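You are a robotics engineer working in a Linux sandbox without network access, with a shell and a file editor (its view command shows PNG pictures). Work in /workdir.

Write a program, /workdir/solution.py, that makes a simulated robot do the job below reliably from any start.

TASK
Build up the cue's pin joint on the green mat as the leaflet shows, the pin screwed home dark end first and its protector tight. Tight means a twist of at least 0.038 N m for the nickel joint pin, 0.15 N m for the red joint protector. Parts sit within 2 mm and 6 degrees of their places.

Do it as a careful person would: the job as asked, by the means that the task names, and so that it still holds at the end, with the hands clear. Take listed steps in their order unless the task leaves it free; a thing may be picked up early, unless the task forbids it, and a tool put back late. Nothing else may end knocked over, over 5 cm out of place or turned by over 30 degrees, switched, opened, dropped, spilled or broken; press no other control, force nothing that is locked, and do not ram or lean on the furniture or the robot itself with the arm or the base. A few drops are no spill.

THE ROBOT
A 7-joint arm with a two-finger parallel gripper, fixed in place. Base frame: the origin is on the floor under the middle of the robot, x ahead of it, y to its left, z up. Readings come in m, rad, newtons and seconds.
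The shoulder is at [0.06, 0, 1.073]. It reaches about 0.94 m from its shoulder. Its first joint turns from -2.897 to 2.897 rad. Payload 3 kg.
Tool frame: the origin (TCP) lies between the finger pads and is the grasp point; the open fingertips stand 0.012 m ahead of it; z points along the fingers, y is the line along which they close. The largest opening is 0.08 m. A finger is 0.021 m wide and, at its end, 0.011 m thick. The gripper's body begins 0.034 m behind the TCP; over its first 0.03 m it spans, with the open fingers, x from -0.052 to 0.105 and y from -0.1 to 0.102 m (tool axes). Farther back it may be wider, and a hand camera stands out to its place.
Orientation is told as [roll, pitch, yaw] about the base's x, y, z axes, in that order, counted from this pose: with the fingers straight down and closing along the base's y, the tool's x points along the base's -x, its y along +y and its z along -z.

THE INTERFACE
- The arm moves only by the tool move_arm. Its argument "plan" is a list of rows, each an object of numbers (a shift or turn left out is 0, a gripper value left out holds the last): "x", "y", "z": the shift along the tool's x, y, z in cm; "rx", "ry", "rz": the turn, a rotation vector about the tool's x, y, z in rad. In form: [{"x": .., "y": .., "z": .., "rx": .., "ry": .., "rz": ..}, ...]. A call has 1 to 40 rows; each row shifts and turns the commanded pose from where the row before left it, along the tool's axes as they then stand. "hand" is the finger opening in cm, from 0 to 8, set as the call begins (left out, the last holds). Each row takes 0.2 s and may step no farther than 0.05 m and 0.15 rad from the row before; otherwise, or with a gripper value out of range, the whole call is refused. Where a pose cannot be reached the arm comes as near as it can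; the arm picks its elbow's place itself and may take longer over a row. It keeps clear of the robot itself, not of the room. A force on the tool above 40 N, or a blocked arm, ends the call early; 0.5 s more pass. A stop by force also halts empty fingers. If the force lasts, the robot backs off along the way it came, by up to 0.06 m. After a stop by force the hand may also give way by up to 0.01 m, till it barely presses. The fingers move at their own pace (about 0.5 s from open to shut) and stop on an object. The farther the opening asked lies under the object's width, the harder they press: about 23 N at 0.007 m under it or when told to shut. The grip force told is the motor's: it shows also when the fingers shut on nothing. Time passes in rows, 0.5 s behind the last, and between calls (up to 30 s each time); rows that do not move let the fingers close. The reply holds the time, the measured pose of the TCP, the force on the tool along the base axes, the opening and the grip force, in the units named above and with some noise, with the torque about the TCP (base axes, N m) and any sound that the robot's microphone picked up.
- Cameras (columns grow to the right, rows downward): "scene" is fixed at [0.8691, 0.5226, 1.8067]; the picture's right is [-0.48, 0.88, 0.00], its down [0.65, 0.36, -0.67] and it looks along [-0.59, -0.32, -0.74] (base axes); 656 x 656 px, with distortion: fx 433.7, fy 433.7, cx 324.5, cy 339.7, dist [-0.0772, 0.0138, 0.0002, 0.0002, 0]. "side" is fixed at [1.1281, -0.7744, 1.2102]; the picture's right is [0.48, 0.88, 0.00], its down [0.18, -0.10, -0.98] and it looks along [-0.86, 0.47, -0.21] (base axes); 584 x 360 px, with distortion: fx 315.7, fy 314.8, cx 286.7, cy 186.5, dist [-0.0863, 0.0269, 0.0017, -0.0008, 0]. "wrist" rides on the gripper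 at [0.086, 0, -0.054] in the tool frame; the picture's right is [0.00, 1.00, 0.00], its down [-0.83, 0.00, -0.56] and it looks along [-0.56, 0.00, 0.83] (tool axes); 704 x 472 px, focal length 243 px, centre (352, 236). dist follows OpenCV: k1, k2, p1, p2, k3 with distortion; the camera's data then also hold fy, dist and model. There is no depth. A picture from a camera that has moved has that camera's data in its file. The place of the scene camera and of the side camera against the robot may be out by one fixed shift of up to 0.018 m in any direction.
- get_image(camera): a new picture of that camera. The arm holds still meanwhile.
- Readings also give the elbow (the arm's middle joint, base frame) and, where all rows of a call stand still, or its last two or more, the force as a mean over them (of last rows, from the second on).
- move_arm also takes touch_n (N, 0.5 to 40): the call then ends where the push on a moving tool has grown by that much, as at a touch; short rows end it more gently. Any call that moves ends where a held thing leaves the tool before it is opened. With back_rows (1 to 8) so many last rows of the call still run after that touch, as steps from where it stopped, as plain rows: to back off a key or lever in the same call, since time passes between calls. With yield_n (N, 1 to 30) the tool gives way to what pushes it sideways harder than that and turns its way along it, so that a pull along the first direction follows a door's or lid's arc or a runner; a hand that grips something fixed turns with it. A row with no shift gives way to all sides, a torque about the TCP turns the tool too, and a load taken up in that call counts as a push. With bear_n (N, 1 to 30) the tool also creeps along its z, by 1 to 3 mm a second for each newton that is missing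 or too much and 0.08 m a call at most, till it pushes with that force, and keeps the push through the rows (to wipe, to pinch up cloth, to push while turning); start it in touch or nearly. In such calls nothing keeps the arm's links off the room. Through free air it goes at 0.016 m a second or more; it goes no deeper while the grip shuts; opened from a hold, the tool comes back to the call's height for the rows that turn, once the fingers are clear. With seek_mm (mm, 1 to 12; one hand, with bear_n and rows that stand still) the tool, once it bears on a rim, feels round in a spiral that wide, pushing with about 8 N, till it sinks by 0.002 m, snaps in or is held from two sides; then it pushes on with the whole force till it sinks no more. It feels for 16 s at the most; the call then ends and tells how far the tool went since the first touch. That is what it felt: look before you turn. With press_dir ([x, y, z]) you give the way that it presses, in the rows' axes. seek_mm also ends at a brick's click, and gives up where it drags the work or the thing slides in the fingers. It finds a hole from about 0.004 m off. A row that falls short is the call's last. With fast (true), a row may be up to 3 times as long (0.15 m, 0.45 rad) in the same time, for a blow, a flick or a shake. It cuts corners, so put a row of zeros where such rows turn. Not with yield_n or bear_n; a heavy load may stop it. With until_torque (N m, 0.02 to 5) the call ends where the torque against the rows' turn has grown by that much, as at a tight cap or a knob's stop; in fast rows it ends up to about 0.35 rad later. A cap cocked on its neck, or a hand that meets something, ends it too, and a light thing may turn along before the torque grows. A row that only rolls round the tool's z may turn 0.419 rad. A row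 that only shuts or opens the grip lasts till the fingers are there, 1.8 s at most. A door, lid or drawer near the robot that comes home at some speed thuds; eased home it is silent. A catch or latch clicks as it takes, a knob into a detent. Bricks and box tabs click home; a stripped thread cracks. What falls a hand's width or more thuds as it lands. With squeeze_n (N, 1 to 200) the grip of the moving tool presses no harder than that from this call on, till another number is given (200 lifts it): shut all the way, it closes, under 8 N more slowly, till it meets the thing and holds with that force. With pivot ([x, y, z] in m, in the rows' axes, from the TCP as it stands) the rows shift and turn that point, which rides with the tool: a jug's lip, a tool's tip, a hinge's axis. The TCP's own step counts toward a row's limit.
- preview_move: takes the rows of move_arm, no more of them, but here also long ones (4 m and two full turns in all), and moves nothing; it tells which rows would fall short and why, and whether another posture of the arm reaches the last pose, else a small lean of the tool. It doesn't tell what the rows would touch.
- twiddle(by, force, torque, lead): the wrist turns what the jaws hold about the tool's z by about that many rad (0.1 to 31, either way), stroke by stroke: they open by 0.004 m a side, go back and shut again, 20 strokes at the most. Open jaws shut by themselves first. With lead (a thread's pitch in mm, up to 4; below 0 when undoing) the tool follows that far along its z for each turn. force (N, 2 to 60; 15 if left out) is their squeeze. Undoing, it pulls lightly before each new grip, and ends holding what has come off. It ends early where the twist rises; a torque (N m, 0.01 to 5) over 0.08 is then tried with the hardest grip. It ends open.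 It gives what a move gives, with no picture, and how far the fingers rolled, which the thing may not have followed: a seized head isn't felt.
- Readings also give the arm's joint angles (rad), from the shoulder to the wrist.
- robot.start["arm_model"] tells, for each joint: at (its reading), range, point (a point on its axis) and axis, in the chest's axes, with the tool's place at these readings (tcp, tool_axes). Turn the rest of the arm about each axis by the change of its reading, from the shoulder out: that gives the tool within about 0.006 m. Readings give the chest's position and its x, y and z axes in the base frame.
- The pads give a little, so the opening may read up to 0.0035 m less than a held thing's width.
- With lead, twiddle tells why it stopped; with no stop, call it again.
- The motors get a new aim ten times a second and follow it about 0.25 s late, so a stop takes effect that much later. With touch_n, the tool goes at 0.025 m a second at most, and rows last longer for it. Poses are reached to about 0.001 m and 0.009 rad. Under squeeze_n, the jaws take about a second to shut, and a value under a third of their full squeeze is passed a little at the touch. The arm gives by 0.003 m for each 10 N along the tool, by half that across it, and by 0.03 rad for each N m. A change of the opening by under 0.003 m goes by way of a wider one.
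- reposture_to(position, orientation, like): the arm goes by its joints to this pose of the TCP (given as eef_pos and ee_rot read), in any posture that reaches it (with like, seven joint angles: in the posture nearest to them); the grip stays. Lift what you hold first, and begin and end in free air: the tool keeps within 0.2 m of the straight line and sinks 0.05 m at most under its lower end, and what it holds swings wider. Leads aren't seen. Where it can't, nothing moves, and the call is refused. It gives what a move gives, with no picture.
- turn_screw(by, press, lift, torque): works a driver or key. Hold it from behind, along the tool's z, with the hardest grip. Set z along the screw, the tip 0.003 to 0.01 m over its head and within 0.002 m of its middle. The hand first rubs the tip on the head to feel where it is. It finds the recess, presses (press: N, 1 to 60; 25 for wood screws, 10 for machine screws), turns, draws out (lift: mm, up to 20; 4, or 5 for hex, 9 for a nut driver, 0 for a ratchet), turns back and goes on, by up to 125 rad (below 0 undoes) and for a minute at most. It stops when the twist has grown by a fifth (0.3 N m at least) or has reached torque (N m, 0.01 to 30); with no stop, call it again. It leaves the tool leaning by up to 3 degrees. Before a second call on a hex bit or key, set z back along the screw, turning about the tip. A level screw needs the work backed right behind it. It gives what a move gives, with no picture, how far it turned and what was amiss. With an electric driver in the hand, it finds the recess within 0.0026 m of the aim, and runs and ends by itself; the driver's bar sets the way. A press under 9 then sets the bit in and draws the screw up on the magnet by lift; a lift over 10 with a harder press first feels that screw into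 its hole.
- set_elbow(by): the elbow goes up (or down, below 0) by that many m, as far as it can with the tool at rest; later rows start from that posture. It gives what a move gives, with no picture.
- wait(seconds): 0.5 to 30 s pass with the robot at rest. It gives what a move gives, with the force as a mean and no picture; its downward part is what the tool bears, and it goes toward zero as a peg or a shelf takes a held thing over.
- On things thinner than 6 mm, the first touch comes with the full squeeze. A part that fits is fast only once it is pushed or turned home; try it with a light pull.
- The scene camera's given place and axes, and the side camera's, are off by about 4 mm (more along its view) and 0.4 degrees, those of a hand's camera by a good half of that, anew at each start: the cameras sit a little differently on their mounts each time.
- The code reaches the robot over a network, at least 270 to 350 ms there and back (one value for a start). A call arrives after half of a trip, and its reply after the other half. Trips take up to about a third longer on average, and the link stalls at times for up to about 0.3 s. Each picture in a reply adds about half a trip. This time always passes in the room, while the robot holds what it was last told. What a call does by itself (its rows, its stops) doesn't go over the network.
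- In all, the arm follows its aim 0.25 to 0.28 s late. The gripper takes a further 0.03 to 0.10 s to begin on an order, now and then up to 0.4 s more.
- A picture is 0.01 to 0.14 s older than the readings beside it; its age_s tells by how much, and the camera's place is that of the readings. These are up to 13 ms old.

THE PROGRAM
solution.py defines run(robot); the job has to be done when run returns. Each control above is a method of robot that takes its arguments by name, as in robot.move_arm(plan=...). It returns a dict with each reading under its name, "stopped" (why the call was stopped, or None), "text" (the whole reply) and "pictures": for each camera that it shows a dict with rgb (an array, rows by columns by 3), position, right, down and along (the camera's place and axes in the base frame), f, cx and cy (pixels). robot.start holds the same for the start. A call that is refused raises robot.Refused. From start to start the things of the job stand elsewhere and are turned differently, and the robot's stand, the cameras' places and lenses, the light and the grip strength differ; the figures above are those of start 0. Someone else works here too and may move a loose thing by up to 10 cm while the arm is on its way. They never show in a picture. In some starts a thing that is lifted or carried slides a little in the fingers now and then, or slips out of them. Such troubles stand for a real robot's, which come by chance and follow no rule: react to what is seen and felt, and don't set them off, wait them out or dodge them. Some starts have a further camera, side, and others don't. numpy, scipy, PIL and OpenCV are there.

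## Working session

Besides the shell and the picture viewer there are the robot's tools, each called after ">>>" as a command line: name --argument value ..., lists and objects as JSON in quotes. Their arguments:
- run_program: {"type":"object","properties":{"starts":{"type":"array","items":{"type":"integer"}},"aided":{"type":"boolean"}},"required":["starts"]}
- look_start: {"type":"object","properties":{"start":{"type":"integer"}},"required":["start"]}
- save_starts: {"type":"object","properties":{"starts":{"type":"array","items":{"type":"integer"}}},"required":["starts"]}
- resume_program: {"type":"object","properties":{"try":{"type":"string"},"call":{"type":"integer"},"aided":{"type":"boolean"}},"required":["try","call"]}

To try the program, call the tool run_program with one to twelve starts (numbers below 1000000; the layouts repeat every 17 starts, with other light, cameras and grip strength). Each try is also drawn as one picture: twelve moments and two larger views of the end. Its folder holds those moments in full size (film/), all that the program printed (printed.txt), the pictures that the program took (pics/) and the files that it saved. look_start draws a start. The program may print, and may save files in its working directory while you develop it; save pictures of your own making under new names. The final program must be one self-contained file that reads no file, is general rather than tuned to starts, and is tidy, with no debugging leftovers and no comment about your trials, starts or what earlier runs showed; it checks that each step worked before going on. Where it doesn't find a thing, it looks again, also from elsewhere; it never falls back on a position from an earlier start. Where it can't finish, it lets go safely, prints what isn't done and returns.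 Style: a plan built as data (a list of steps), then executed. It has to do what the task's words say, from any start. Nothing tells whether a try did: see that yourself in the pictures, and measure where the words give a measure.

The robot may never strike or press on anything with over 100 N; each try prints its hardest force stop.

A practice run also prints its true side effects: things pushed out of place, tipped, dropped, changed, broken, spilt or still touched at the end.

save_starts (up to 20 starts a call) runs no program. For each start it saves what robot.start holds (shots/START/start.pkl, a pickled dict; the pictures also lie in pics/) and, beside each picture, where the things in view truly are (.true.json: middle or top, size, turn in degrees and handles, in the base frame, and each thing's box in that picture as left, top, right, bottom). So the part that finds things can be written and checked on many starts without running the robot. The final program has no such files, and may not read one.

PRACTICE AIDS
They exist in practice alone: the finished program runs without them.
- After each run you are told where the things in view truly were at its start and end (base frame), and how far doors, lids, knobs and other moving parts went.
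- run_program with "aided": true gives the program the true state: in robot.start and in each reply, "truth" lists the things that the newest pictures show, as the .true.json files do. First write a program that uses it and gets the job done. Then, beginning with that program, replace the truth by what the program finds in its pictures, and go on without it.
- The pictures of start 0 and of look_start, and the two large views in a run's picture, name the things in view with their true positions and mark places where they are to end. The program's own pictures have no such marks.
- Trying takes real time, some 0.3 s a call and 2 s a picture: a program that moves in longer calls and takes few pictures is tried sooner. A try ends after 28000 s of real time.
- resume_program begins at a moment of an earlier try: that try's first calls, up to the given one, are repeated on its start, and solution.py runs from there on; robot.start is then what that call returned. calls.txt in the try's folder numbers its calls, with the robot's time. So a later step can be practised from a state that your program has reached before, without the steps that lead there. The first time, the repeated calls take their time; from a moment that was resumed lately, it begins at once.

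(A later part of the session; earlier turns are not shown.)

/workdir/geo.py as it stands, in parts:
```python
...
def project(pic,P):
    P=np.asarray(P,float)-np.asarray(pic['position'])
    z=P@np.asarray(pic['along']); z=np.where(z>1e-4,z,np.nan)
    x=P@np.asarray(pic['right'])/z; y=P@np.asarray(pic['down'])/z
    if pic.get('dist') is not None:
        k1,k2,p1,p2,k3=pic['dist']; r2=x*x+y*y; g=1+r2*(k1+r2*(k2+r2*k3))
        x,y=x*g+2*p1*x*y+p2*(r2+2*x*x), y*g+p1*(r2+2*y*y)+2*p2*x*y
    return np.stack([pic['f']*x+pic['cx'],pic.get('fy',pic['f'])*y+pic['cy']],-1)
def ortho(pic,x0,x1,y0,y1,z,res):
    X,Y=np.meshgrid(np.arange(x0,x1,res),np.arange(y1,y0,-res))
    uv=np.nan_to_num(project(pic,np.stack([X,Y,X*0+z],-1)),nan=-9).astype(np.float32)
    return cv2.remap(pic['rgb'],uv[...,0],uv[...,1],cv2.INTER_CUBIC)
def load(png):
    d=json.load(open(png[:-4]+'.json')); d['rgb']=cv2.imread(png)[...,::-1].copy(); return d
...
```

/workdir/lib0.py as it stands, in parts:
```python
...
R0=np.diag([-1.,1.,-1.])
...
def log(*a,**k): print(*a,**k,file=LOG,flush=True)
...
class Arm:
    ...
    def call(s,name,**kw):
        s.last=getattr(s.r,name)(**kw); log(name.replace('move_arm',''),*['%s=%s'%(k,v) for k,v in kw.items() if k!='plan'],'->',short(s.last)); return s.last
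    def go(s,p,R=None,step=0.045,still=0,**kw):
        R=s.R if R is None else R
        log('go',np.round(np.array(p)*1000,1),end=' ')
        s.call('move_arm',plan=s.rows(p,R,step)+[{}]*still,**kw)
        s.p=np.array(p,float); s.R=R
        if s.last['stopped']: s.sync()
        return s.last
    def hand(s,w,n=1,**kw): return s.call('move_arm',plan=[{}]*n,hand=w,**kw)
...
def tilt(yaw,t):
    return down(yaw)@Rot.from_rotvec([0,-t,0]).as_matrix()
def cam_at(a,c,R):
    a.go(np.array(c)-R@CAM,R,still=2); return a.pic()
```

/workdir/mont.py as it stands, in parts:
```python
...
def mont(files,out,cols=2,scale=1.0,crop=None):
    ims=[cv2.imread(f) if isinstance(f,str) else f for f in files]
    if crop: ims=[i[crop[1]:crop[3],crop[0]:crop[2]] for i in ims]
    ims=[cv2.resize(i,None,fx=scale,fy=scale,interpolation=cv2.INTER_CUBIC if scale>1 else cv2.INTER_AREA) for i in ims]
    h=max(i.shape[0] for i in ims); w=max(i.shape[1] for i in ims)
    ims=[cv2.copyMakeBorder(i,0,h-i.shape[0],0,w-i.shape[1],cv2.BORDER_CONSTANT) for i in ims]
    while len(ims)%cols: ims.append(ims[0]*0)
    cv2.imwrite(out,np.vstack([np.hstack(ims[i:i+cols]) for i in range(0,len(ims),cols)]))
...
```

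```bash
cd /workdir; R=$(ls -d runs/* | tail -1); grep -v '850. \]' $R/log.txt
```

```text
 hand=0 squeeze_n=200 -> t43 p 176.8 398.1 853.5 r 0.005 0.004 1.574 F -0.1 0.2 -0.2 M 0.00 -0.02 0.00 w 21.4 g 22 
go [290. 603. 870.]  -> t45 p 290.5 601.4 867.3 r 0.002 -0.003 1.575 F 0.3 0.9 0.0 M 0.03 -0.04 -0.03 w 21.4 g 23 
--- offset 0 0
go [290. 603. 842.]  -> t47 p 289.8 602.1 840.5 r 0.002 -0.003 1.575 F 0.1 2.0 -0.4 M -0.02 0.01 -0.01 w 21.4 g 22 
go [290. 603. 822.]  touch_n=3 -> t50 p 290.4 602.6 824.6 r 0.002 -0.003 1.575 F 0.6 0.6 -0.3 M 0.01 -0.01 0.02 w 21.4 g 22 stopped in row 11: TOUCH
     T black joint ring [0.29, 0.603, 0.814] -114.0 0
--- offset 0 0
go [290. 603. 842.]  -> t54 p 289.8 601.8 842.2 r 0.001 -0.003 1.564 F -0.2 0.9 0.0 M 0.00 -0.02 -0.01 w 21.4 g 23 
go [290. 603. 822.]  touch_n=3 -> t57 p 289.6 603.2 820.9 r 0.001 -0.001 1.564 F 0.3 0.3 -0.8 M 0.02 0.00 0.01 w 21.4 g 22 
     T black joint ring [0.29, 0.603, 0.812] -115.0 0
go [290. 603. 850.]  -> t59 p 288.7 602.8 850.6 r 0.001 -0.003 1.564 F 0.0 -0.3 0.0 M 0.00 0.01 0.01 w 21.4 g 23 
--- offset 0 0
go [290. 603. 842.]  -> t60 p 289.5 601.4 842.4 r 0.001 -0.003 1.564 F 0.7 0.1 -1.0 M 0.03 0.00 -0.02 w 21.4 g 22 
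go [290. 603. 822.]  touch_n=3 -> t64 p 289.6 603.0 823.0 r 0.001 -0.003 1.564 F 0.9 0.1 0.2 M 0.00 -0.03 0.04 w 21.4 g 22 
     T black joint ring [0.29, 0.603, 0.812] -115.0 0
go [290. 603. 850.]  -> t66 p 290.3 602.3 850.3 r 0.001 -0.001 1.564 F -0.6 -0.3 -0.2 M -0.01 0.06 -0.01 w 21.4 g 22 
--- offset 1 0
go [291. 603. 842.]  -> t67 p 289.5 604.8 842.9 r 0.001 -0.003 1.564 F 0.2 0.3 0.3 M -0.04 -0.01 0.00 w 21.4 g 22 
go [291. 603. 822.]  touch_n=3 -> t70 p 290.5 602.4 823.1 r 0.001 -0.001 1.564 F 0.7 0.3 0.0 M 0.00 -0.03 0.05 w 21.4 g 23 
     T black joint ring [0.29, 0.603, 0.813] -115.0 0
go [291. 603. 850.]  -> t73 p 290.7 602.8 850.6 r 0.001 -0.001 1.564 F -0.6 0.6 0.5 M 0.00 -0.02 0.03 w 21.4 g 23 
--- offset -1 0
go [289. 603. 842.]  -> t74 p 287.7 604.6 843.9 r 0.001 -0.003 1.565 F 1.3 -0.4 0.1 M -0.02 0.01 0.00 w 21.4 g 23 
go [289. 603. 822.]  touch_n=3 -> t76 p 287.4 603.4 833.1 r 0.001 -0.002 1.563 F 0.2 0.6 0.8 M -0.02 -0.01 -0.03 w 21.4 g 22 stopped in row 7: TOUCH
     T black joint ring [0.288, 0.603, 0.824] -115.0 0
--- offset 0 1
go [290. 604. 842.]  -> t80 p 291.3 604.2 842.2 r -0.002 0.005 1.572 F 0.1 0.7 0.0 M -0.03 -0.02 0.00 w 21.4 g 22 
go [290. 604. 822.]  touch_n=3 -> t82 p 293.1 603.0 833.2 r -0.001 0.007 1.572 F 0.1 -0.4 -0.2 M -0.01 -0.01 0.06 w 21.4 g 23 stopped in row 7: TOUCH
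     T black joint ring [0.291, 0.604, 0.824] -114.0 0
--- offset 0 -1
go [290. 602. 842.]  -> t85 p 289.2 602.6 843.8 r 0.001 -0.005 1.573 F 0.2 0.0 -0.1 M 0.03 -0.01 -0.01 w 21.4 g 22 
go [290. 602. 822.]  touch_n=3 -> t88 p 288.6 601.4 833.2 r 0.001 -0.007 1.575 F 1.4 0.9 2.0 M -0.02 -0.01 0.00 w 21.4 g 23 stopped in row 8: TOUCH
     T black joint ring [0.289, 0.602, 0.823] -114.0 0
--- offset 0 2
go [290. 605. 842.]  -> t91 p 290.1 608.1 841.6 r -0.005 0.001 1.565 F 0.7 0.7 0.3 M -0.03 -0.03 0.00 w 21.4 g 23 
go [290. 605. 822.]  touch_n=3 -> t93 p 289.7 606.8 833.8 r -0.005 0.003 1.565 F -0.2 -0.6 -0.1 M 0.02 -0.03 0.00 w 21.4 g 22 stopped in row 6: TOUCH
     T black joint ring [0.29, 0.606, 0.824] -114.0 1
--- offset 1.5 0
go [291.5 603.  842. ]  -> t96 p 291.1 603.3 843.2 r 0.008 -0.004 1.574 F 0.7 -0.2 0.7 M 0.01 -0.04 -0.02 w 21.4 g 23 
go [291.5 603.  822. ]  touch_n=3 -> t99 p 290.8 604.0 828.7 r 0.008 -0.002 1.574 F -1.0 0.1 0.0 M 0.01 0.00 -0.01 w 21.4 g 22 stopped in row 10: TOUCH
     T black joint ring [0.29, 0.603, 0.818] -114.0 1
--- offset -1.5 0
go [288.5 603.  842. ]  -> t103 p 289.6 601.3 840.8 r -0.005 0.002 1.568 F 0.5 0.5 0.5 M -0.01 -0.01 0.00 w 21.4 g 22 
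go [288.5 603.  822. ]  touch_n=3 -> t105 p 289.9 601.8 834.1 r -0.005 0.002 1.568 F 0.3 0.9 0.2 M 0.01 -0.03 -0.01 w 21.4 g 23 stopped in row 6: TOUCH
     T black joint ring [0.289, 0.602, 0.824] -114.0 1
--- offset 0 -1.5
go [290.  601.5 842. ]  -> t108 p 289.8 601.6 842.6 r 0.004 0.003 1.574 F 0.3 0.0 0.2 M 0.00 -0.01 -0.01 w 21.6 g 23 
go [290.  601.5 822. ]  touch_n=3 -> t110 p 287.8 601.1 835.3 r 0.004 0.005 1.574 F -0.7 -0.4 1.1 M 0.07 0.03 0.00 w 21.6 g 22 stopped in row 7: TOUCH
     T black joint ring [0.289, 0.601, 0.824] -90.0 0
--- offset 0 1.5
go [290.  604.5 842. ]  -> t113 p 291.4 605.3 840.6 r -0.001 -0.007 1.566 F 0.6 0.6 0.2 M -0.05 -0.01 -0.01 w 21.6 g 22 
go [290.  604.5 822. ]  touch_n=3 -> t116 p 291.5 604.9 834.2 r -0.001 -0.007 1.566 F -0.5 0.2 0.8 M -0.01 -0.02 -0.02 w 21.6 g 23 stopped in row 6: TOUCH
     T black joint ring [0.291, 0.605, 0.824] -90.0 0
```

```bash
cd /workdir
cat lib0.py > solution.py; cat >> solution.py <<'E'
def run(robot):
    a=Arm(robot)
    c=robot.start['pictures']['scene']; C=np.array(c['position']); al=np.array(c['along'])
    P=C+0.55*al+np.array([0,0,0.02]); v=(P-C)/np.linalg.norm(P-C)
    h=np.cross(v,[0,0,1]); h/=np.linalg.norm(h); dn=np.cross(v,h); dn*=-np.sign(dn[2])
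    log(P,v,h,dn)
    a.hand(3)
    for name,z,y in [('side',dn,v),('side',dn,-v),('front',dn,h),('front',dn,-h),('sideh',h,v),('sideh',-h,v),('sideh',h,-v),('sideh',-h,-v),('bottom',-v,h),('bottom',-v,-h)]:
        R=np.stack([np.cross(y,z),y,z],1)
        rpy=Rot.from_matrix(R@R0.T).as_euler('xyz')
        try:
            a.call('reposture_to',position=[float(x) for x in P+0.03*z],orientation=[float(x) for x in rpy])
        except robot.Refused as e:
            log(name,e); continue
        r=robot.get_image(camera='scene')
        pickle.dump((name,a.last['eef_pos'],a.last['ee_rot'],r['pictures']['scene']),open('h_%d.pkl'%int(a.last['time_s']),'wb'))
E

```

```text
(no output)
```

>>> run_program --starts '[10]'

```text
start 10: the program ran to its end; ended at 40 s after 18 calls; force stops 0; side effects: none; picture: runs/008_start10/film.png
truly, at the start (base frame, m): black joint ring middle [0.399, 0.508, 0.742], turned 83.0 degrees; purple stitch ring middle [0.246, 0.399, 0.743], turned -17.0 degrees; brass joint ring middle [0.535, 0.514, 0.742], turned -35.0 degrees; cream joint collar middle [0.438, 0.519, 0.748], turned 102.0 degrees; nickel joint pin middle [0.471, 0.453, 0.788], turned 0.0 degrees; red joint protector middle [0.383, 0.382, 0.764], turned -133.0 degrees; joint parts board middle [0.39, 0.453, 0.755], turned 0.0 degrees; blue chalk box middle [0.14, 0.478, 0.751], turned 8.0 degrees; screw-in bumper middle [0.71, 0.583, 0.875], turned 0.0 degrees; cream butt cap middle [0.71, 0.583, 0.872], turned 0.0 degrees; black stitch ring middle [0.71, 0.583, 0.853], turned 0.0 degrees; green tip tin middle [0.14, 0.573, 0.748], turned -6.0 degrees; cracked sleeve middle [0.71, 0.583, 0.818], turned 0.0 degrees
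truly, at the end (base frame, m): black joint ring middle [0.399, 0.508, 0.742], turned 83.0 degrees; purple stitch ring middle [0.246, 0.399, 0.743], turned -17.0 degrees; brass joint ring middle [0.535, 0.514, 0.742], turned -35.0 degrees; cream joint collar middle [0.438, 0.519, 0.748], turned 102.0 degrees; nickel joint pin middle [0.471, 0.453, 0.788], turned 0.0 degrees; red joint protector middle [0.383, 0.382, 0.764], turned -133.0 degrees
```

```bash
cd /workdir; R=$(ls -d runs/* | tail -1); cut -c1-60,170-330 $R/log.txt; cat > /tmp/a.py <<E
import sys,glob; sys.path.insert(0,'/workdir')
from geo import *; from mont import mont
from scipy.spatial.transform import Rotation as Rot
ims=[]
for f in sorted(glob.glob('$R/h_*.pkl')):
    name,p,r,pic=pickle.load(open(f,'rb')); R=Rot.from_euler('xyz',r).as_matrix()@np.diag([-1.,1,-1])
    A,B=np.meshgrid(np.arange(-0.13,0.13,0.0005),np.arange(-0.23,0.03,0.0005) if name!='bottom' else np.arange(-0.13,0.13,0.0005))
    L={'s':np.stack([A,0*A,B],-1),'f':np.stack([0*A,A,B],-1),'b':np.stack([A,B,0*A-0.045],-1)}[name[0]]
    uv=project(pic,L@R.T+p).astype(np.float32); im=cv2.remap(pic['rgb'],uv[...,0],uv[...,1],cv2.INTER_CUBIC)[...,::-1].copy()
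    for k in range(20,520,40):
        for j in range(20,520,40): cv2.circle(im,(k,j),1,(0,255,255),-1)
    cv2.circle(im,(260,460 if name!='bottom' else 260),4,(0,0,255),1); cv2.putText(im,name,(5,15),0,0.6,(0,255,0))
    ims.append(im)
mont(ims[:6],'v/m.png',3)
E
python3 /tmp/a.py
```

```text
[0.466645 0.58461  1.25073 ] [-0.43689827 -0.60064541 -0.669
 hand=3 -> t1 p 393.9 396.6 1039.1 r 0.002 0.002 0.000 F -0.
reposture_to position=[0.47846109464329184, 0.60085470368936 r -0.732 0.002 2.516 F 0.5 0.3 -0.6 M 0.04 -0.01 0.00 w 29.7 g 0 
reposture_to position=[0.47846109464329184, 0.600854703689368 r 0.733 0.000 -0.630 F 0.6 0.6 0.3 M -0.01 0.00 0.01 w 29.7 g 0 
reposture_to position=[0.47846109464329184, 0.600854703689367 r -0.003 -0.732 0.946 F -0.4 0.6 -0.4 M 0.03 0.03 0.04 w 29.7 g 0 
reposture_to position=[0.47846109464329184, 0.600854703689365 r 0.003 0.734 -2.193 F -0.1 0.1 0.1 M -0.02 0.03 0.00 w 29.7 g 0 
reposture_to position=[0.44238417117134216, 0.60225687463962.1 601.7 1250.1 r -1.577 -0.840 -2.196 F 0.2 -1.0 0.7 M 0.03 0.03 -0.01 w 29.7 g 0 
reposture_to position=[0.4909058288286578, 0.566963125360377.6 566.5 1249.6 r -1.579 0.841 0.937 F 0.2 0.0 0.6 M -0.03 0.03 -0.01 w 29.7 g 0 
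reposture_to position=[0.44238417117134216, 0.602256874639621 602.1 1249.9 r 1.571 0.838 0.938 F 0.5 0.2 0.1 M 0.02 0.03 0.01 w 29.7 g 0 
sideh it found no way there; nothing moved
bottom it found no way there; nothing moved
bottom it found no way there; nothing moved
```

View /workdir/v/m.png

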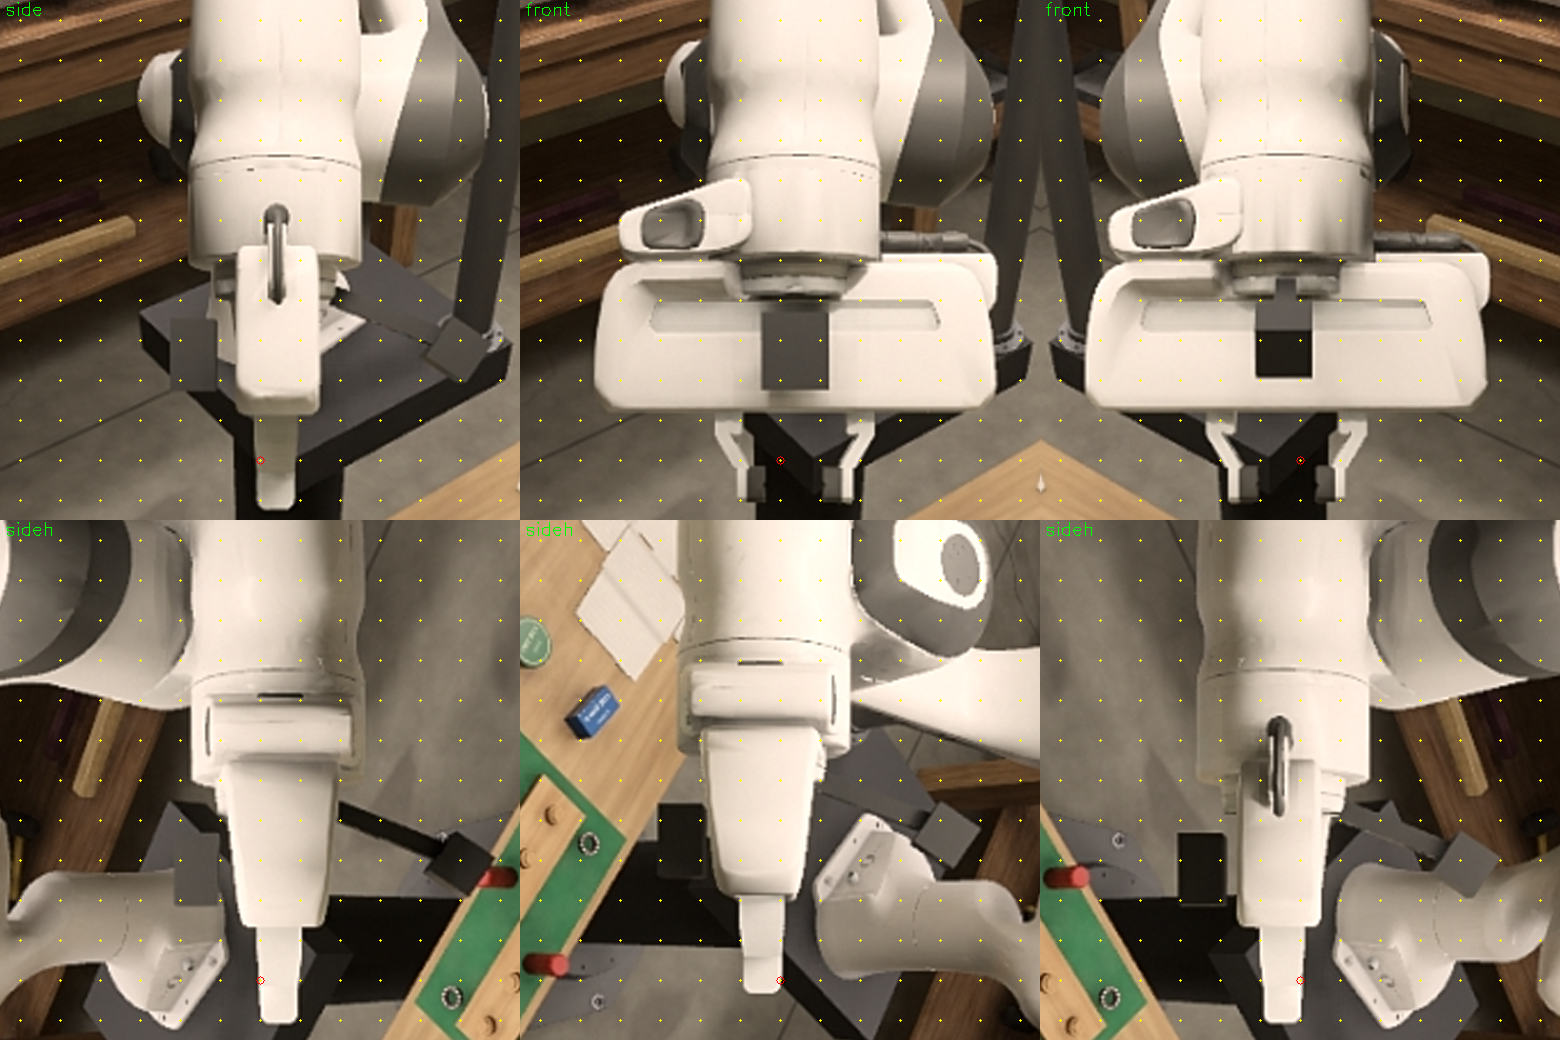

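```bash
cd /workdir
cat lib0.py geo.py > solution.py; cat >> solution.py <<'E'
def run(robot):
    a=Arm(robot); labels=[]
    sc=robot.start['pictures']['scene']
    o=ortho(sc,-0.4,1.2,-0.6,1.0,0.74,0.004).astype(float)
    g=((o[...,1]>1.15*o[...,0])&(o[...,1]>1.1*o[...,2])&(o[...,1]>25)).astype(np.uint8)
    g=cv2.morphologyEx(cv2.morphologyEx(g,cv2.MORPH_OPEN,np.ones((2,2))),cv2.MORPH_CLOSE,np.ones((15,15)))
    n,lab,st,cen=cv2.connectedComponentsWithStats(g); k=1+np.argmax(st[1:,4])
    ys,xs=np.nonzero(lab==k); pts=np.stack([-0.4+xs*0.004,1.0-ys*0.004],1).astype(np.float32)
    (cx,cy),(w,h),ang=cv2.minAreaRect(pts)
    T={t['name']:t for t in robot.start['truth']}
    Y=np.pi/2 if T['nickel joint pin']['yaw']>-25 else np.pi/4
    v=np.array([np.cos(Y),np.sin(Y),0]); u=np.array([v[1],-v[0],0]); M=np.array([cx,cy,0.74]); Z=np.array([0,0,1.])
    log(M,w,h,ang)
    def shot(name,c,yaw,t=0):
        r=cam_at(a,c,tilt(Y+yaw,t)); T.update(a.truth); labels.append((name,r['pictures']['wrist']))
    a.go([a.p[0],a.p[1],max(a.p[2],1.08)])
    shot('over0',M-0.16*v-0.06*u+0.39*Z,0)
    shot('over1',M-0.16*v+0.08*u+0.39*Z,0)
    shot('s0',M+0.17*u-0.06*v+0.27*Z,1.1)
    shot('s1',M+0.08*u-0.16*v+0.25*Z,0)
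    shot('s2',M-0.25*v+0.22*Z,0,0.4)
    shot('s3',M-0.08*u-0.16*v+0.25*Z,0)
    shot('s4',M-0.17*u-0.06*v+0.27*Z,-1.1)
    S=M-0.01*u+0.053*v
    shot('stub0',S+0.18*Z,0)
    shot('stub1',S-0.086*v+0.18*Z,0)
    for nm in ['black joint ring','purple stitch ring','brass joint ring','cream joint collar','red joint protector','nickel joint pin']:
        P=np.array(T[nm]['centre']); P[2]=0.74
        shot(nm.split()[0]+'0',P-0.01*v+0.175*Z,0)
        shot(nm.split()[0]+'1',P-0.086*v+0.175*Z,0)
    for nm,p in labels: p['rgb']=cv2.imencode('.png',p['rgb'])[1]
    pickle.dump(dict(pics=dict(labels),truth=T,start={k:v for k,v in robot.start.items() if k!='pictures'},scene=sc,wrist=robot.start['pictures']['wrist'],Y=Y),open('data.pkl','wb'))
E
```

```text
(no output)
```

>>> run_program --starts '[0,1,2,3,4,5,6,7,8]' --aided true

```text
start 0: the program ran to its end; ended at 59 s after 43 calls; force stops 0; side effects: none; picture: runs/009_start0/film.png
truly, at the start (base frame, m): black joint ring middle [0.177, 0.398, 0.742], turned -114.0 degrees; purple stitch ring middle [0.395, 0.512, 0.743], turned 178.0 degrees; brass joint ring middle [0.119, 0.538, 0.742], turned 170.0 degrees; cream joint collar middle [0.259, 0.496, 0.753], turned 34.0 degrees; nickel joint pin middle [0.371, 0.453, 0.788], turned 0.0 degrees; red joint protector middle [0.391, 0.389, 0.751], turned -180.0 degrees
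truly, at the end (base frame, m): black joint ring middle [0.177, 0.398, 0.742], turned -114.0 degrees; purple stitch ring middle [0.395, 0.512, 0.743], turned 178.0 degrees; brass joint ring middle [0.119, 0.538, 0.742], turned 170.0 degrees; cream joint collar middle [0.259, 0.496, 0.753], turned 34.0 degrees; nickel joint pin middle [0.371, 0.453, 0.788], turned 0.0 degrees; red joint protector middle [0.391, 0.389, 0.751], turned -180.0 degrees; joint parts board middle [0.29, 0.453, 0.755], turned 0.0 degrees; red trim ring middle [0.61, 0.583, 0.858], turned 0.0 degrees; black stitch ring middle [0.61, 0.583, 0.853], turned 0.0 degrees; cream butt cap middle [0.61, 0.583, 0.872], turned 0.0 degrees; screw-in bumper middle [0.61, 0.583, 0.875], turned 0.0 degrees; cracked sleeve middle [0.61, 0.583, 0.818], turned 0.0 degrees; blue chalk box middle [0.04, 0.478, 0.751], turned 8.0 degrees; sleeve middle [0.715, 0.458, 0.772], turned 0.0 degrees; green tip tin middle [0.04, 0.573, 0.748], turned -6.0 degrees; pin joint leaflet middle [0.247, 0.857, 0.873], turned 7.0 degrees
truly, parts that move: white mailer right inner wall turns from 90 (shut) to 0 (open) degrees: 0 at the start, 0 to 0 on the way, 0 at the end; white mailer right wall top turns from 90 (shut) to 0 (open) degrees: 0 at the start, 0 to 0 on the way, 0 at the end; white mailer right outer wall turns from 90 (shut) to 0 (open) degrees: -0 at the start, -0 to -0 on the way, -0 at the end; white mailer right front ear turns from 90 (shut) to 0 (open) degrees: -0 at the start, -0 to -0 on the way, -0 at the end; white mailer right back ear turns from 90 (shut) to 0 (open) degrees: 0 at the start, 0 to 0 on the way, 0 at the end; white mailer right lid wing turns from 90 (shut) to 0 (open) degrees: 0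 at the start, 0 to 0 on the way, 0 at the end; white mailer front wall turns from 90 (shut) to 0 (open) degrees: 0 at the start, 0 to 0 on the way, 0 at the end

start 1: the program ran to its end; ended at 60 s after 43 calls; force stops 0; side effects: none; picture: runs/009_start1/film.png
truly, at the start (base frame, m): black joint ring middle [0.566, 0.457, 0.742], turned 154.0 degrees; purple stitch ring middle [0.283, 0.503, 0.743], turned 176.0 degrees; brass joint ring middle [0.509, 0.461, 0.747], turned -161.0 degrees; cream joint collar middle [0.542, 0.393, 0.758], turned 104.0 degrees; nickel joint pin middle [0.502, 0.42, 0.788], turned -6.0 degrees; red joint protector middle [0.218, 0.466, 0.764], turned 60.0 degrees
truly, at the end (base frame, m): black joint ring middle [0.566, 0.457, 0.742], turned 154.0 degrees; purple stitch ring middle [0.283, 0.503, 0.743], turned 176.0 degrees; brass joint ring middle [0.509, 0.461, 0.747], turned -161.0 degrees; cream joint collar middle [0.542, 0.393, 0.758], turned 104.0 degrees; nickel joint pin middle [0.502, 0.42, 0.788], turned -6.0 degrees; red joint protector middle [0.218, 0.466, 0.764], turned 60.0 degrees; joint parts board middle [0.422, 0.428, 0.755], turned -6.0 degrees; black stitch ring middle [0.71, 0.583, 0.853], turned 0.0 degrees; cream butt cap middle [0.71, 0.583, 0.872], turned 0.0 degrees; screw-in bumper middle [0.71, 0.583, 0.875], turned 0.0 degrees; cracked sleeve middle [0.71, 0.583, 0.818], turned 0.0 degrees; sleeve middle [0.815, 0.458, 0.772], turned 0.0 degrees; blue chalk box middle [0.14, 0.478, 0.751], turned 8.0 degrees; green tip tin middle [0.14, 0.573, 0.748], turned -6.0 degrees; scrap tray middle [0.85, 0.613, 0.754], turned 0.0 degrees; pin joint leaflet middle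 [0.34, 0.818, 0.873], turned -5.0 degrees
truly, parts that move: white mailer right inner wall turns from 90 (shut) to 0 (open) degrees: 0 at the start, 0 to 0 on the way, 0 at the end; white mailer right wall top turns from 90 (shut) to 0 (open) degrees: 0 at the start, 0 to 0 on the way, 0 at the end; white mailer right outer wall turns from 90 (shut) to 0 (open) degrees: -0 at the start, -0 to -0 on the way, -0 at the end; white mailer right front ear turns from 90 (shut) to 0 (open) degrees: -0 at the start, -0 to -0 on the way, -0 at the end; white mailer right back ear turns from 90 (shut) to 0 (open) degrees: 0 at the start, 0 to 0 on the way, 0 at the end; white mailer right lid wing turns from 90 (shut) to 0 (open) degrees: 0 at the start, 0 to 0 on the way, 0 at the end; white mailer back wall turns from 90 (shut) to 0 (open) degrees: -0 at the start, -0 to -0 on the way, -0 at the end; white mailer front wall turns from 90 (shut) to 0 (open) degrees: 0 at the start, 0 to 0 on the way, 0 at the end

start 2: the program ran to its end; ended at 58 s after 43 calls; force stops 0; side effects: none; picture: runs/009_start2/film.png
truly, at the start (base frame, m): black joint ring middle [0.41, 0.553, 0.742], turned 86.0 degrees; purple stitch ring middle [0.232, 0.559, 0.743], turned 123.0 degrees; brass joint ring middle [0.314, 0.456, 0.742], turned -157.0 degrees; cream joint collar middle [0.505, 0.442, 0.748], turned -117.0 degrees; nickel joint pin middle [0.471, 0.503, 0.788], turned 0.0 degrees; red joint protector middle [0.303, 0.563, 0.764], turned 129.0 degrees; joint parts board middle [0.39, 0.503, 0.755], turned 0.0 degrees; blue chalk box middle [0.14, 0.528, 0.751], turned 8.0 degrees
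truly, at the end (base frame, m): black joint ring middle [0.41, 0.553, 0.742], turned 86.0 degrees; purple stitch ring middle [0.232, 0.559, 0.743], turned 123.0 degrees; brass joint ring middle [0.314, 0.456, 0.742], turned -157.0 degrees; cream joint collar middle [0.505, 0.442, 0.748], turned -117.0 degrees; nickel joint pin middle [0.471, 0.503, 0.788], turned 0.0 degrees; red joint protector middle [0.303, 0.563, 0.764], turned 129.0 degrees; joint parts board middle [0.39, 0.503, 0.755], turned 0.0 degrees; red trim ring middle [0.71, 0.633, 0.858], turned 0.0 degrees; black stitch ring middle [0.71, 0.633, 0.853], turned 0.0 degrees; cracked sleeve middle [0.71, 0.633, 0.818], turned 0.0 degrees; pin joint leaflet middle [0.317, 0.822, 0.873], turned -11.0 degrees; blue chalk box middle [0.14, 0.528, 0.751], turned 8.0 degrees; sleeve middle [0.815, 0.508, 0.772], turned 0.0 degrees; green tip tin middle [0.14, 0.623, 0.748], turned -6.0 degrees; scrap tray middle [0.85, 0.663, 0.754], turned 0.0 degrees
truly, parts that move: white mailer right inner wall turns from 90 (shut) to 0 (open) degrees: 0 at the start, 0 to 0 on the way, 0 at the end; white mailer right wall top turns from 90 (shut) to 0 (open) degrees: 0 at the start, 0 to 0 on the way, 0 at the end; white mailer right outer wall turns from 90 (shut) to 0 (open) degrees: -0 at the start, -0 to -0 on the way, -0 at the end; white mailer right front ear turns from 90 (shut) to 0 (open) degrees: -0 at the start, -0 to -0 on the way, -0 at the end; white mailer right back ear turns from 90 (shut) to 0 (open) degrees: 0 at the start, 0 to 0 on the way, 0 at the end; white mailer right lid wing turns from 90 (shut) to 0 (open) degrees: 0 at the start, 0 to 0 on the way, 0 at the end; white mailer back wall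 turns from 90 (shut) to 0 (open) degrees: -0 at the start, -0 to -0 on the way, -0 at the end; white mailer lid turns from 90 (shut) to 0 (open) degrees: -0 at the start, -0 to -0 on the way, -0 at the end

start 3: the program ran to its end; ended at 58 s after 43 calls; force stops 0; side effects: none; picture: runs/009_start3/film.png
truly, at the start (base frame, m): black joint ring middle [0.173, 0.513, 0.747], turned -60.0 degrees; purple stitch ring middle [0.379, 0.429, 0.743], turned 115.0 degrees; brass joint ring middle [0.289, 0.49, 0.742], turned -162.0 degrees; cream joint collar middle [0.305, 0.505, 0.75], turned 169.0 degrees; nickel joint pin middle [0.415, 0.549, 0.788], turned -1.0 degrees; red joint protector middle [0.488, 0.573, 0.774], turned 178.0 degrees; blue chalk box middle [0.09, 0.528, 0.751], turned 8.0 degrees; white mailer right inner wall middle [-0.012, 0.55, 0.741], turned to 0.0 degrees (shut 90.0, open 0.0); white mailer right wall top middle [-0.045, 0.55, 0.741], turned to 0.0 degrees (shut 90.0, open 0.0); white mailer right front ear middle [-0.088, 0.467, 0.741], turned to -0.0 degrees (shut 90.0, open 0.0); white mailer right outer wall middle [-0.078, 0.55, 0.741], turned to -0.0 degrees (shut 90.0, open 0.0); green tip tin middle [0.09, 0.623, 0.748], turned -6.0 degrees; white mailer right back ear middle [-0.088, 0.633, 0.741], turned to 0.0 degrees (shut 90.0, open 0.0); white mailer front wall middle [-0.195, 0.466, 0.741], turned to 0.0 degrees (shut 90.0, open 0.0); white mailer middle [-0.195, 0.55, 0.741], turned 0.0 degrees; white mailer right lid wing middle [-0.094, 0.719, 0.741], turned to 0.0 degrees (shut 90.0, open 0.0)
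truly, at the end (base frame, m): black joint ring middle [0.173, 0.513, 0.747], turned -60.0 degrees; purple stitch ring middle [0.379, 0.429, 0.743], turned 115.0 degrees; brass joint ring middle [0.289, 0.49, 0.742], turned -162.0 degrees; cream joint collar middle [0.305, 0.505, 0.75], turned 169.0 degrees; nickel joint pin middle [0.415, 0.549, 0.788], turned -1.0 degrees; red joint protector middle [0.488, 0.573, 0.774], turned 178.0 degrees; joint parts board middle [0.334, 0.551, 0.755], turned -1.0 degrees; cream butt cap middle [0.66, 0.633, 0.872], turned 0.0 degrees; screw-in bumper middle [0.66, 0.633, 0.875], turned 0.0 degrees; cracked sleeve middle [0.66, 0.633, 0.818], turned 0.0 degrees; blue chalk box middle [0.09, 0.528, 0.751], turned 8.0 degrees; green tip tin middle [0.09, 0.623, 0.748], turned -6.0 degrees; sleeve middle [0.765, 0.508, 0.772], turned 0.0 degrees; pin joint leaflet middle [0.277, 0.894, 0.873], turned -18.0 degrees; scrap tray middle [0.8, 0.663, 0.754], turned 0.0 degrees; white mailer right inner wall middle [-0.012, 0.55, 0.741], turned to 0.0 degrees (shut 90.0, open 0.0)
truly, parts that move: white mailer right inner wall turns from 90 (shut) to 0 (open) degrees: 0 at the start, 0 to 0 on the way, 0 at the end; white mailer right wall top turns from 90 (shut) to 0 (open) degrees: 0 at the start, 0 to 0 on the way, 0 at the end; white mailer right front ear turns from 90 (shut) to 0 (open) degrees: -0 at the start, -0 to -0 on the way, -0 at the end; white mailer right outer wall turns from 90 (shut) to 0 (open) degrees: -0 at the start, -0 to -0 on the way, -0 at the end; white mailer right back ear turns from 90 (shut) to 0 (open) degrees: 0 at the start, 0 to 0 on the way, 0 at the end; white mailer front wall turns from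 90 (shut) to 0 (open) degrees: 0 at the start, 0 to 0 on the way, 0 at the end; white mailer right lid wing turns from 90 (shut) to 0 (open) degrees: 0 at the start, 0 to 0 on the way, 0 at the end; white mailer back wall turns from 90 (shut) to 0 (open) degrees: -0 at the start, -0 to -0 on the way, -0 at the end

start 4: the program ran to its end; ended at 54 s after 43 calls; force stops 0; side effects: none; picture: runs/009_start4/film.png
truly, at the start (base frame, m): cream joint collar middle [0.288, 0.564, 0.751], turned 2.0 degrees; nickel joint pin middle [0.329, 0.508, 0.788], turned -1.0 degrees; red joint protector middle [0.341, 0.393, 0.764], turned 137.0 degrees; screw-in bumper middle [0.51, 0.583, 0.875], turned 0.0 degrees; cream butt cap middle [0.51, 0.583, 0.872], turned 0.0 degrees; red trim ring middle [0.51, 0.583, 0.858], turned 0.0 degrees; black stitch ring middle [0.51, 0.583, 0.853], turned 0.0 degrees; cracked sleeve middle [0.51, 0.583, 0.818], turned 0.0 degrees; joint parts board middle [0.248, 0.51, 0.755], turned -1.0 degrees; sleeve middle [0.615, 0.458, 0.772], turned 0.0 degrees; scrap tray middle [0.65, 0.613, 0.754], turned 0.0 degrees
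truly, at the end (base frame, m): purple stitch ring middle [0.081, 0.527, 0.749], turned -130.0 degrees; brass joint ring middle [0.197, 0.517, 0.752], turned -83.0 degrees; cream joint collar middle [0.288, 0.564, 0.751], turned 2.0 degrees; nickel joint pin middle [0.329, 0.508, 0.788], turned -1.0 degrees; red joint protector middle [0.341, 0.393, 0.764], turned 137.0 degrees; joint parts board middle [0.248, 0.51, 0.755], turned -1.0 degrees; red trim ring middle [0.51, 0.583, 0.858], turned 0.0 degrees; black stitch ring middle [0.51, 0.583, 0.853], turned 0.0 degrees; cream butt cap middle [0.51, 0.583, 0.872], turned 0.0 degrees; cracked sleeve middle [0.51, 0.583, 0.818], turned 0.0 degrees; sleeve middle [0.615, 0.458, 0.772], turned 0.0 degrees; scrap tray middle [0.65, 0.613, 0.754], turned 0.0 degrees; pin joint leaflet middle [0.12, 0.811, 0.873], turned 4.0 degrees; blue chalk box middle [-0.06, 0.478, 0.751], turned 8.0 degrees; green tip tin middle [-0.06, 0.573, 0.748], turned -6.0 degrees; handle leaflet middle [0.605, 0.867, 0.873], turned 0.0 degrees
truly, parts that move: white mailer right inner wall turns from 90 (shut) to 0 (open) degrees: 0 at the start, 0 to 0 on the way, 0 at the end; white mailer right wall top turns from 90 (shut) to 0 (open) degrees: 0 at the start, 0 to 0 on the way, 0 at the end; white mailer right outer wall turns from 90 (shut) to 0 (open) degrees: -0 at the start, -0 to -0 on the way, -0 at the end; white mailer right front ear turns from 90 (shut) to 0 (open) degrees: -0 at the start, -0 to -0 on the way, -0 at the end; white mailer right back ear turns from 90 (shut) to 0 (open) degrees: 0 at the start, 0 to 0 on the way, 0 at the end; white mailer right lid wing turns from 90 (shut) to 0 (open) degrees: 0 at the start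, 0 to 0 on the way, 0 at the end; white mailer front wall turns from 90 (shut) to 0 (open) degrees: 0 at the start, 0 to 0 on the way, 0 at the end; white mailer back wall turns from 90 (shut) to 0 (open) degrees: -0 at the start, -0 to -0 on the way, -0 at the end

start 5: the program ran to its end; ended at 59 s after 43 calls; force stops 0; side effects: none; picture: runs/009_start5/film.png
truly, at the start (base frame, m): black joint ring middle [0.201, 0.533, 0.742], turned 24.0 degrees; purple stitch ring middle [0.508, 0.554, 0.743], turned 41.0 degrees; brass joint ring middle [0.293, 0.448, 0.742], turned 118.0 degrees; cream joint collar middle [0.306, 0.584, 0.748], turned 36.0 degrees; nickel joint pin middle [0.458, 0.507, 0.788], turned -2.0 degrees; red joint protector middle [0.478, 0.71, 0.764], turned -87.0 degrees; blue chalk box middle [0.14, 0.528, 0.751], turned 8.0 degrees; white mailer right inner wall middle [0.038, 0.55, 0.741], turned to 0.0 degrees (shut 90.0, open 0.0); white mailer right wall top middle [0.005, 0.55, 0.741], turned to 0.0 degrees (shut 90.0, open 0.0); green tip tin middle [0.14, 0.623, 0.748], turned -6.0 degrees; white mailer right outer wall middle [-0.028, 0.55, 0.741], turned to -0.0 degrees (shut 90.0, open 0.0); white mailer right back ear middle [-0.038, 0.633, 0.741], turned to 0.0 degrees (shut 90.0, open 0.0); white mailer right front ear middle [-0.038, 0.467, 0.741], turned to -0.0 degrees (shut 90.0, open 0.0); white mailer right lid wing middle [-0.044, 0.719, 0.741], turned to 0.0 degrees (shut 90.0, open 0.0); white mailer middle [-0.145, 0.55, 0.741], turned 0.0 degrees; white mailer back wall middle [-0.145, 0.635, 0.741], turned to -0.0 degrees (shut 90.0, open 0.0)
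truly, at the end (base frame, m): black joint ring middle [0.201, 0.533, 0.742], turned 24.0 degrees; purple stitch ring middle [0.508, 0.554, 0.743], turned 41.0 degrees; brass joint ring middle [0.293, 0.448, 0.742], turned 118.0 degrees; cream joint collar middle [0.306, 0.584, 0.748], turned 36.0 degrees; nickel joint pin middle [0.458, 0.507, 0.788], turned -2.0 degrees; red joint protector middle [0.478, 0.71, 0.764], turned -87.0 degrees; joint parts board middle [0.377, 0.509, 0.755], turned -2.0 degrees; blue chalk box middle [0.14, 0.528, 0.751], turned 8.0 degrees; green tip tin middle [0.14, 0.623, 0.748], turned -6.0 degrees; cream butt cap middle [0.71, 0.633, 0.872], turned 0.0 degrees; screw-in bumper middle [0.71, 0.633, 0.875], turned 0.0 degrees; cracked sleeve middle [0.71, 0.633, 0.818], turned 0.0 degrees; white mailer right inner wall middle [0.038, 0.55, 0.741], turned to 0.0 degrees (shut 90.0, open 0.0); sleeve middle [0.815, 0.508, 0.772], turned 0.0 degrees
truly, parts that move: white mailer right inner wall turns from 90 (shut) to 0 (open) degrees: 0 at the start, 0 to 0 on the way, 0 at the end; white mailer right wall top turns from 90 (shut) to 0 (open) degrees: 0 at the start, 0 to 0 on the way, 0 at the end; white mailer right outer wall turns from 90 (shut) to 0 (open) degrees: -0 at the start, -0 to -0 on the way, -0 at the end; white mailer right back ear turns from 90 (shut) to 0 (open) degrees: 0 at the start, 0 to 0 on the way, 0 at the end; white mailer right front ear turns from 90 (shut) to 0 (open) degrees: -0 at the start, -0 to -0 on the way, -0 at the end; white mailer right lid wing turns from 90 (shut) to 0 (open) degrees: 0 at the start, 0 to 0 on the way, 0 at the end; white mailer back wall turns from 90 (shut) to 0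 (open) degrees: -0 at the start, -0 to -0 on the way, -0 at the end; white mailer front wall turns from 90 (shut) to 0 (open) degrees: 0 at the start, 0 to 0 on the way, 0 at the end

start 6: the program ran to its end; ended at 59 s after 43 calls; force stops 0; side effects: none; picture: runs/009_start6/film.png
truly, at the start (base frame, m): black joint ring middle [0.602, 0.274, 0.742], turned -140.0 degrees; purple stitch ring middle [0.404, 0.284, 0.743], turned 5.0 degrees; brass joint ring middle [0.692, 0.084, 0.742], turned -113.0 degrees; cream joint collar middle [0.546, 0.347, 0.748], turned 79.0 degrees; nickel joint pin middle [0.59, 0.189, 0.788], turned -45.0 degrees; red joint protector middle [0.818, 0.235, 0.764], turned -116.0 degrees
truly, at the end (base frame, m): black joint ring middle [0.602, 0.274, 0.742], turned -140.0 degrees; purple stitch ring middle [0.404, 0.284, 0.743], turned 5.0 degrees; brass joint ring middle [0.692, 0.084, 0.742], turned -113.0 degrees; cream joint collar middle [0.546, 0.347, 0.748], turned 79.0 degrees; nickel joint pin middle [0.59, 0.189, 0.788], turned -45.0 degrees; red joint protector middle [0.818, 0.235, 0.764], turned -116.0 degrees; joint parts board middle [0.532, 0.246, 0.755], turned -45.0 degrees; blue chalk box middle [0.402, 0.416, 0.751], turned -37.0 degrees; green tip tin middle [0.469, 0.483, 0.748], turned -51.0 degrees; cream butt cap middle [0.879, 0.087, 0.872], turned -45.0 degrees; screw-in bumper middle [0.879, 0.087, 0.875], turned -45.0 degrees; cracked sleeve middle [0.879, 0.087, 0.818], turned -45.0 degrees; white mailer right inner wall middle [0.345, 0.503, 0.741], turned to 0.0 degrees (shut 90.0, open 0.0); white mailer right wall top middle [0.322, 0.527, 0.741], turned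 to 0.0 degrees (shut 90.0, open 0.0); pin joint leaflet middle [0.803, 0.537, 0.873], turned -33.0 degrees; white mailer right outer wall middle [0.298, 0.55, 0.741], turned to -0.0 degrees (shut 90.0, open 0.0)
truly, parts that move: white mailer right inner wall turns from 90 (shut) to 0 (open) degrees: 0 at the start, 0 to 0 on the way, 0 at the end; white mailer right wall top turns from 90 (shut) to 0 (open) degrees: 0 at the start, 0 to 0 on the way, 0 at the end; white mailer right front ear turns from 90 (shut) to 0 (open) degrees: -0 at the start, -0 to -0 on the way, -0 at the end; white mailer right outer wall turns from 90 (shut) to 0 (open) degrees: -0 at the start, -0 to -0 on the way, -0 at the end; white mailer right back ear turns from 90 (shut) to 0 (open) degrees: 0 at the start, 0 to 0 on the way, 0 at the end; white mailer right lid wing turns from 90 (shut) to 0 (open) degrees: 0 at the start, 0 to 0 on the way, 0 at the end; white mailer front wall turns from 90 (shut) to 0 (open) degrees: 0 at the start, 0 to 0 on the way, 0 at the end

start 7: the program ran to its end; ended at 56 s after 43 calls; force stops 0; side effects: none; picture: runs/009_start7/film.png
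truly, at the start (base frame, m): black joint ring middle [0.393, 0.497, 0.747], turned 161.0 degrees; purple stitch ring middle [0.264, 0.36, 0.743], turned -148.0 degrees; brass joint ring middle [0.182, 0.363, 0.742], turned -89.0 degrees; cream joint collar middle [0.375, 0.395, 0.748], turned -80.0 degrees; nickel joint pin middle [0.386, 0.456, 0.788], turned -1.0 degrees; red joint protector middle [0.173, 0.663, 0.764], turned -124.0 degrees; joint parts board middle [0.305, 0.458, 0.755], turned -1.0 degrees; blue chalk box middle [0.09, 0.478, 0.751], turned 8.0 degrees; green tip tin middle [0.09, 0.573, 0.748], turned -6.0 degrees; white mailer right inner wall middle [-0.012, 0.5, 0.741], turned to 0.0 degrees (shut 90.0, open 0.0)
truly, at the end (base frame, m): black joint ring middle [0.393, 0.497, 0.747], turned 161.0 degrees; purple stitch ring middle [0.264, 0.36, 0.743], turned -148.0 degrees; brass joint ring middle [0.182, 0.363, 0.742], turned -89.0 degrees; cream joint collar middle [0.375, 0.395, 0.748], turned -80.0 degrees; nickel joint pin middle [0.386, 0.456, 0.788], turned -1.0 degrees; red joint protector middle [0.173, 0.663, 0.764], turned -124.0 degrees; joint parts board middle [0.305, 0.458, 0.755], turned -1.0 degrees; cream butt cap middle [0.66, 0.583, 0.872], turned 0.0 degrees; screw-in bumper middle [0.66, 0.583, 0.875], turned 0.0 degrees; cracked sleeve middle [0.66, 0.583, 0.818], turned 0.0 degrees; blue chalk box middle [0.09, 0.478, 0.751], turned 8.0 degrees; green tip tin middle [0.09, 0.573, 0.748], turned -6.0 degrees; sleeve middle [0.765, 0.458, 0.772], turned 0.0 degrees; white mailer right inner wall middle [-0.012, 0.5, 0.741], turned to 0.0 degrees (shut 90.0, open 0.0); pin joint leaflet middle [0.258, 0.866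, 0.873], turned -8.0 degrees
truly, parts that move: white mailer right inner wall turns from 90 (shut) to 0 (open) degrees: 0 at the start, 0 to 0 on the way, 0 at the end; white mailer right wall top turns from 90 (shut) to 0 (open) degrees: 0 at the start, 0 to 0 on the way, 0 at the end; white mailer right outer wall turns from 90 (shut) to 0 (open) degrees: -0 at the start, -0 to -0 on the way, -0 at the end; white mailer right front ear turns from 90 (shut) to 0 (open) degrees: -0 at the start, -0 to -0 on the way, -0 at the end; white mailer right back ear turns from 90 (shut) to 0 (open) degrees: 0 at the start, 0 to 0 on the way, 0 at the end; white mailer right lid wing turns from 90 (shut) to 0 (open) degrees: 0 at the start, 0 to 0 on the way, 0 at the end; white mailer front wall turns from 90 (shut) to 0 (open) degrees: 0 at the start, 0 to 0 on the way, 0 at the end; white mailer tuck flap turns from 90 (shut) to 0 (open) degrees: -0 at the start, -0 to -0 on the way, -0 at the end

start 8: the program ran to its end; ended at 59 s after 43 calls; force stops 0; side effects: none; picture: runs/009_start8/film.png
truly, at the start (base frame, m): black joint ring middle [0.514, 0.475, 0.742], turned 139.0 degrees; purple stitch ring middle [0.284, 0.486, 0.743], turned -111.0 degrees; brass joint ring middle [0.509, 0.499, 0.742], turned -72.0 degrees; cream joint collar middle [0.433, 0.492, 0.748], turned 87.0 degrees; nickel joint pin middle [0.422, 0.566, 0.788], turned -2.0 degrees; red joint protector middle [0.456, 0.725, 0.764], turned 143.0 degrees; joint parts board middle [0.341, 0.57, 0.755], turned -2.0 degrees
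truly, at the end (base frame, m): black joint ring middle [0.514, 0.475, 0.742], turned 139.0 degrees; purple stitch ring middle [0.284, 0.486, 0.743], turned -111.0 degrees; brass joint ring middle [0.509, 0.499, 0.742], turned -72.0 degrees; cream joint collar middle [0.433, 0.492, 0.748], turned 87.0 degrees; nickel joint pin middle [0.422, 0.566, 0.788], turned -2.0 degrees; red joint protector middle [0.456, 0.725, 0.764], turned 143.0 degrees; joint parts board middle [0.341, 0.57, 0.755], turned -2.0 degrees; blue chalk box middle [0.09, 0.578, 0.751], turned 8.0 degrees; cream butt cap middle [0.66, 0.683, 0.872], turned 0.0 degrees; screw-in bumper middle [0.66, 0.683, 0.875], turned 0.0 degrees; cracked sleeve middle [0.66, 0.683, 0.818], turned 0.0 degrees; green tip tin middle [0.09, 0.673, 0.748], turned -6.0 degrees; sleeve middle [0.765, 0.558, 0.772], turned 0.0 degrees; white mailer right inner wall middle [-0.012, 0.6, 0.741], turned to 0.0 degrees (shut 90.0, open 0.0)
truly, parts that move: white mailer right inner wall turns from 90 (shut) to 0 (open) degrees: 0 at the start, 0 to 0 on the way, 0 at the end; white mailer right wall top turns from 90 (shut) to 0 (open) degrees: 0 at the start, 0 to 0 on the way, 0 at the end; white mailer right outer wall turns from 90 (shut) to 0 (open) degrees: -0 at the start, -0 to -0 on the way, -0 at the end; white mailer right front ear turns from 90 (shut) to 0 (open) degrees: -0 at the start, -0 to -0 on the way, -0 at the end; white mailer right back ear turns from 90 (shut) to 0 (open) degrees: 0 at the start, 0 to 0 on the way, 0 at the end; white mailer right lid wing turns from 90 (shut) to 0 (open) degrees: 0 at the start, 0 to 0 on the way, 0 at the end
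```

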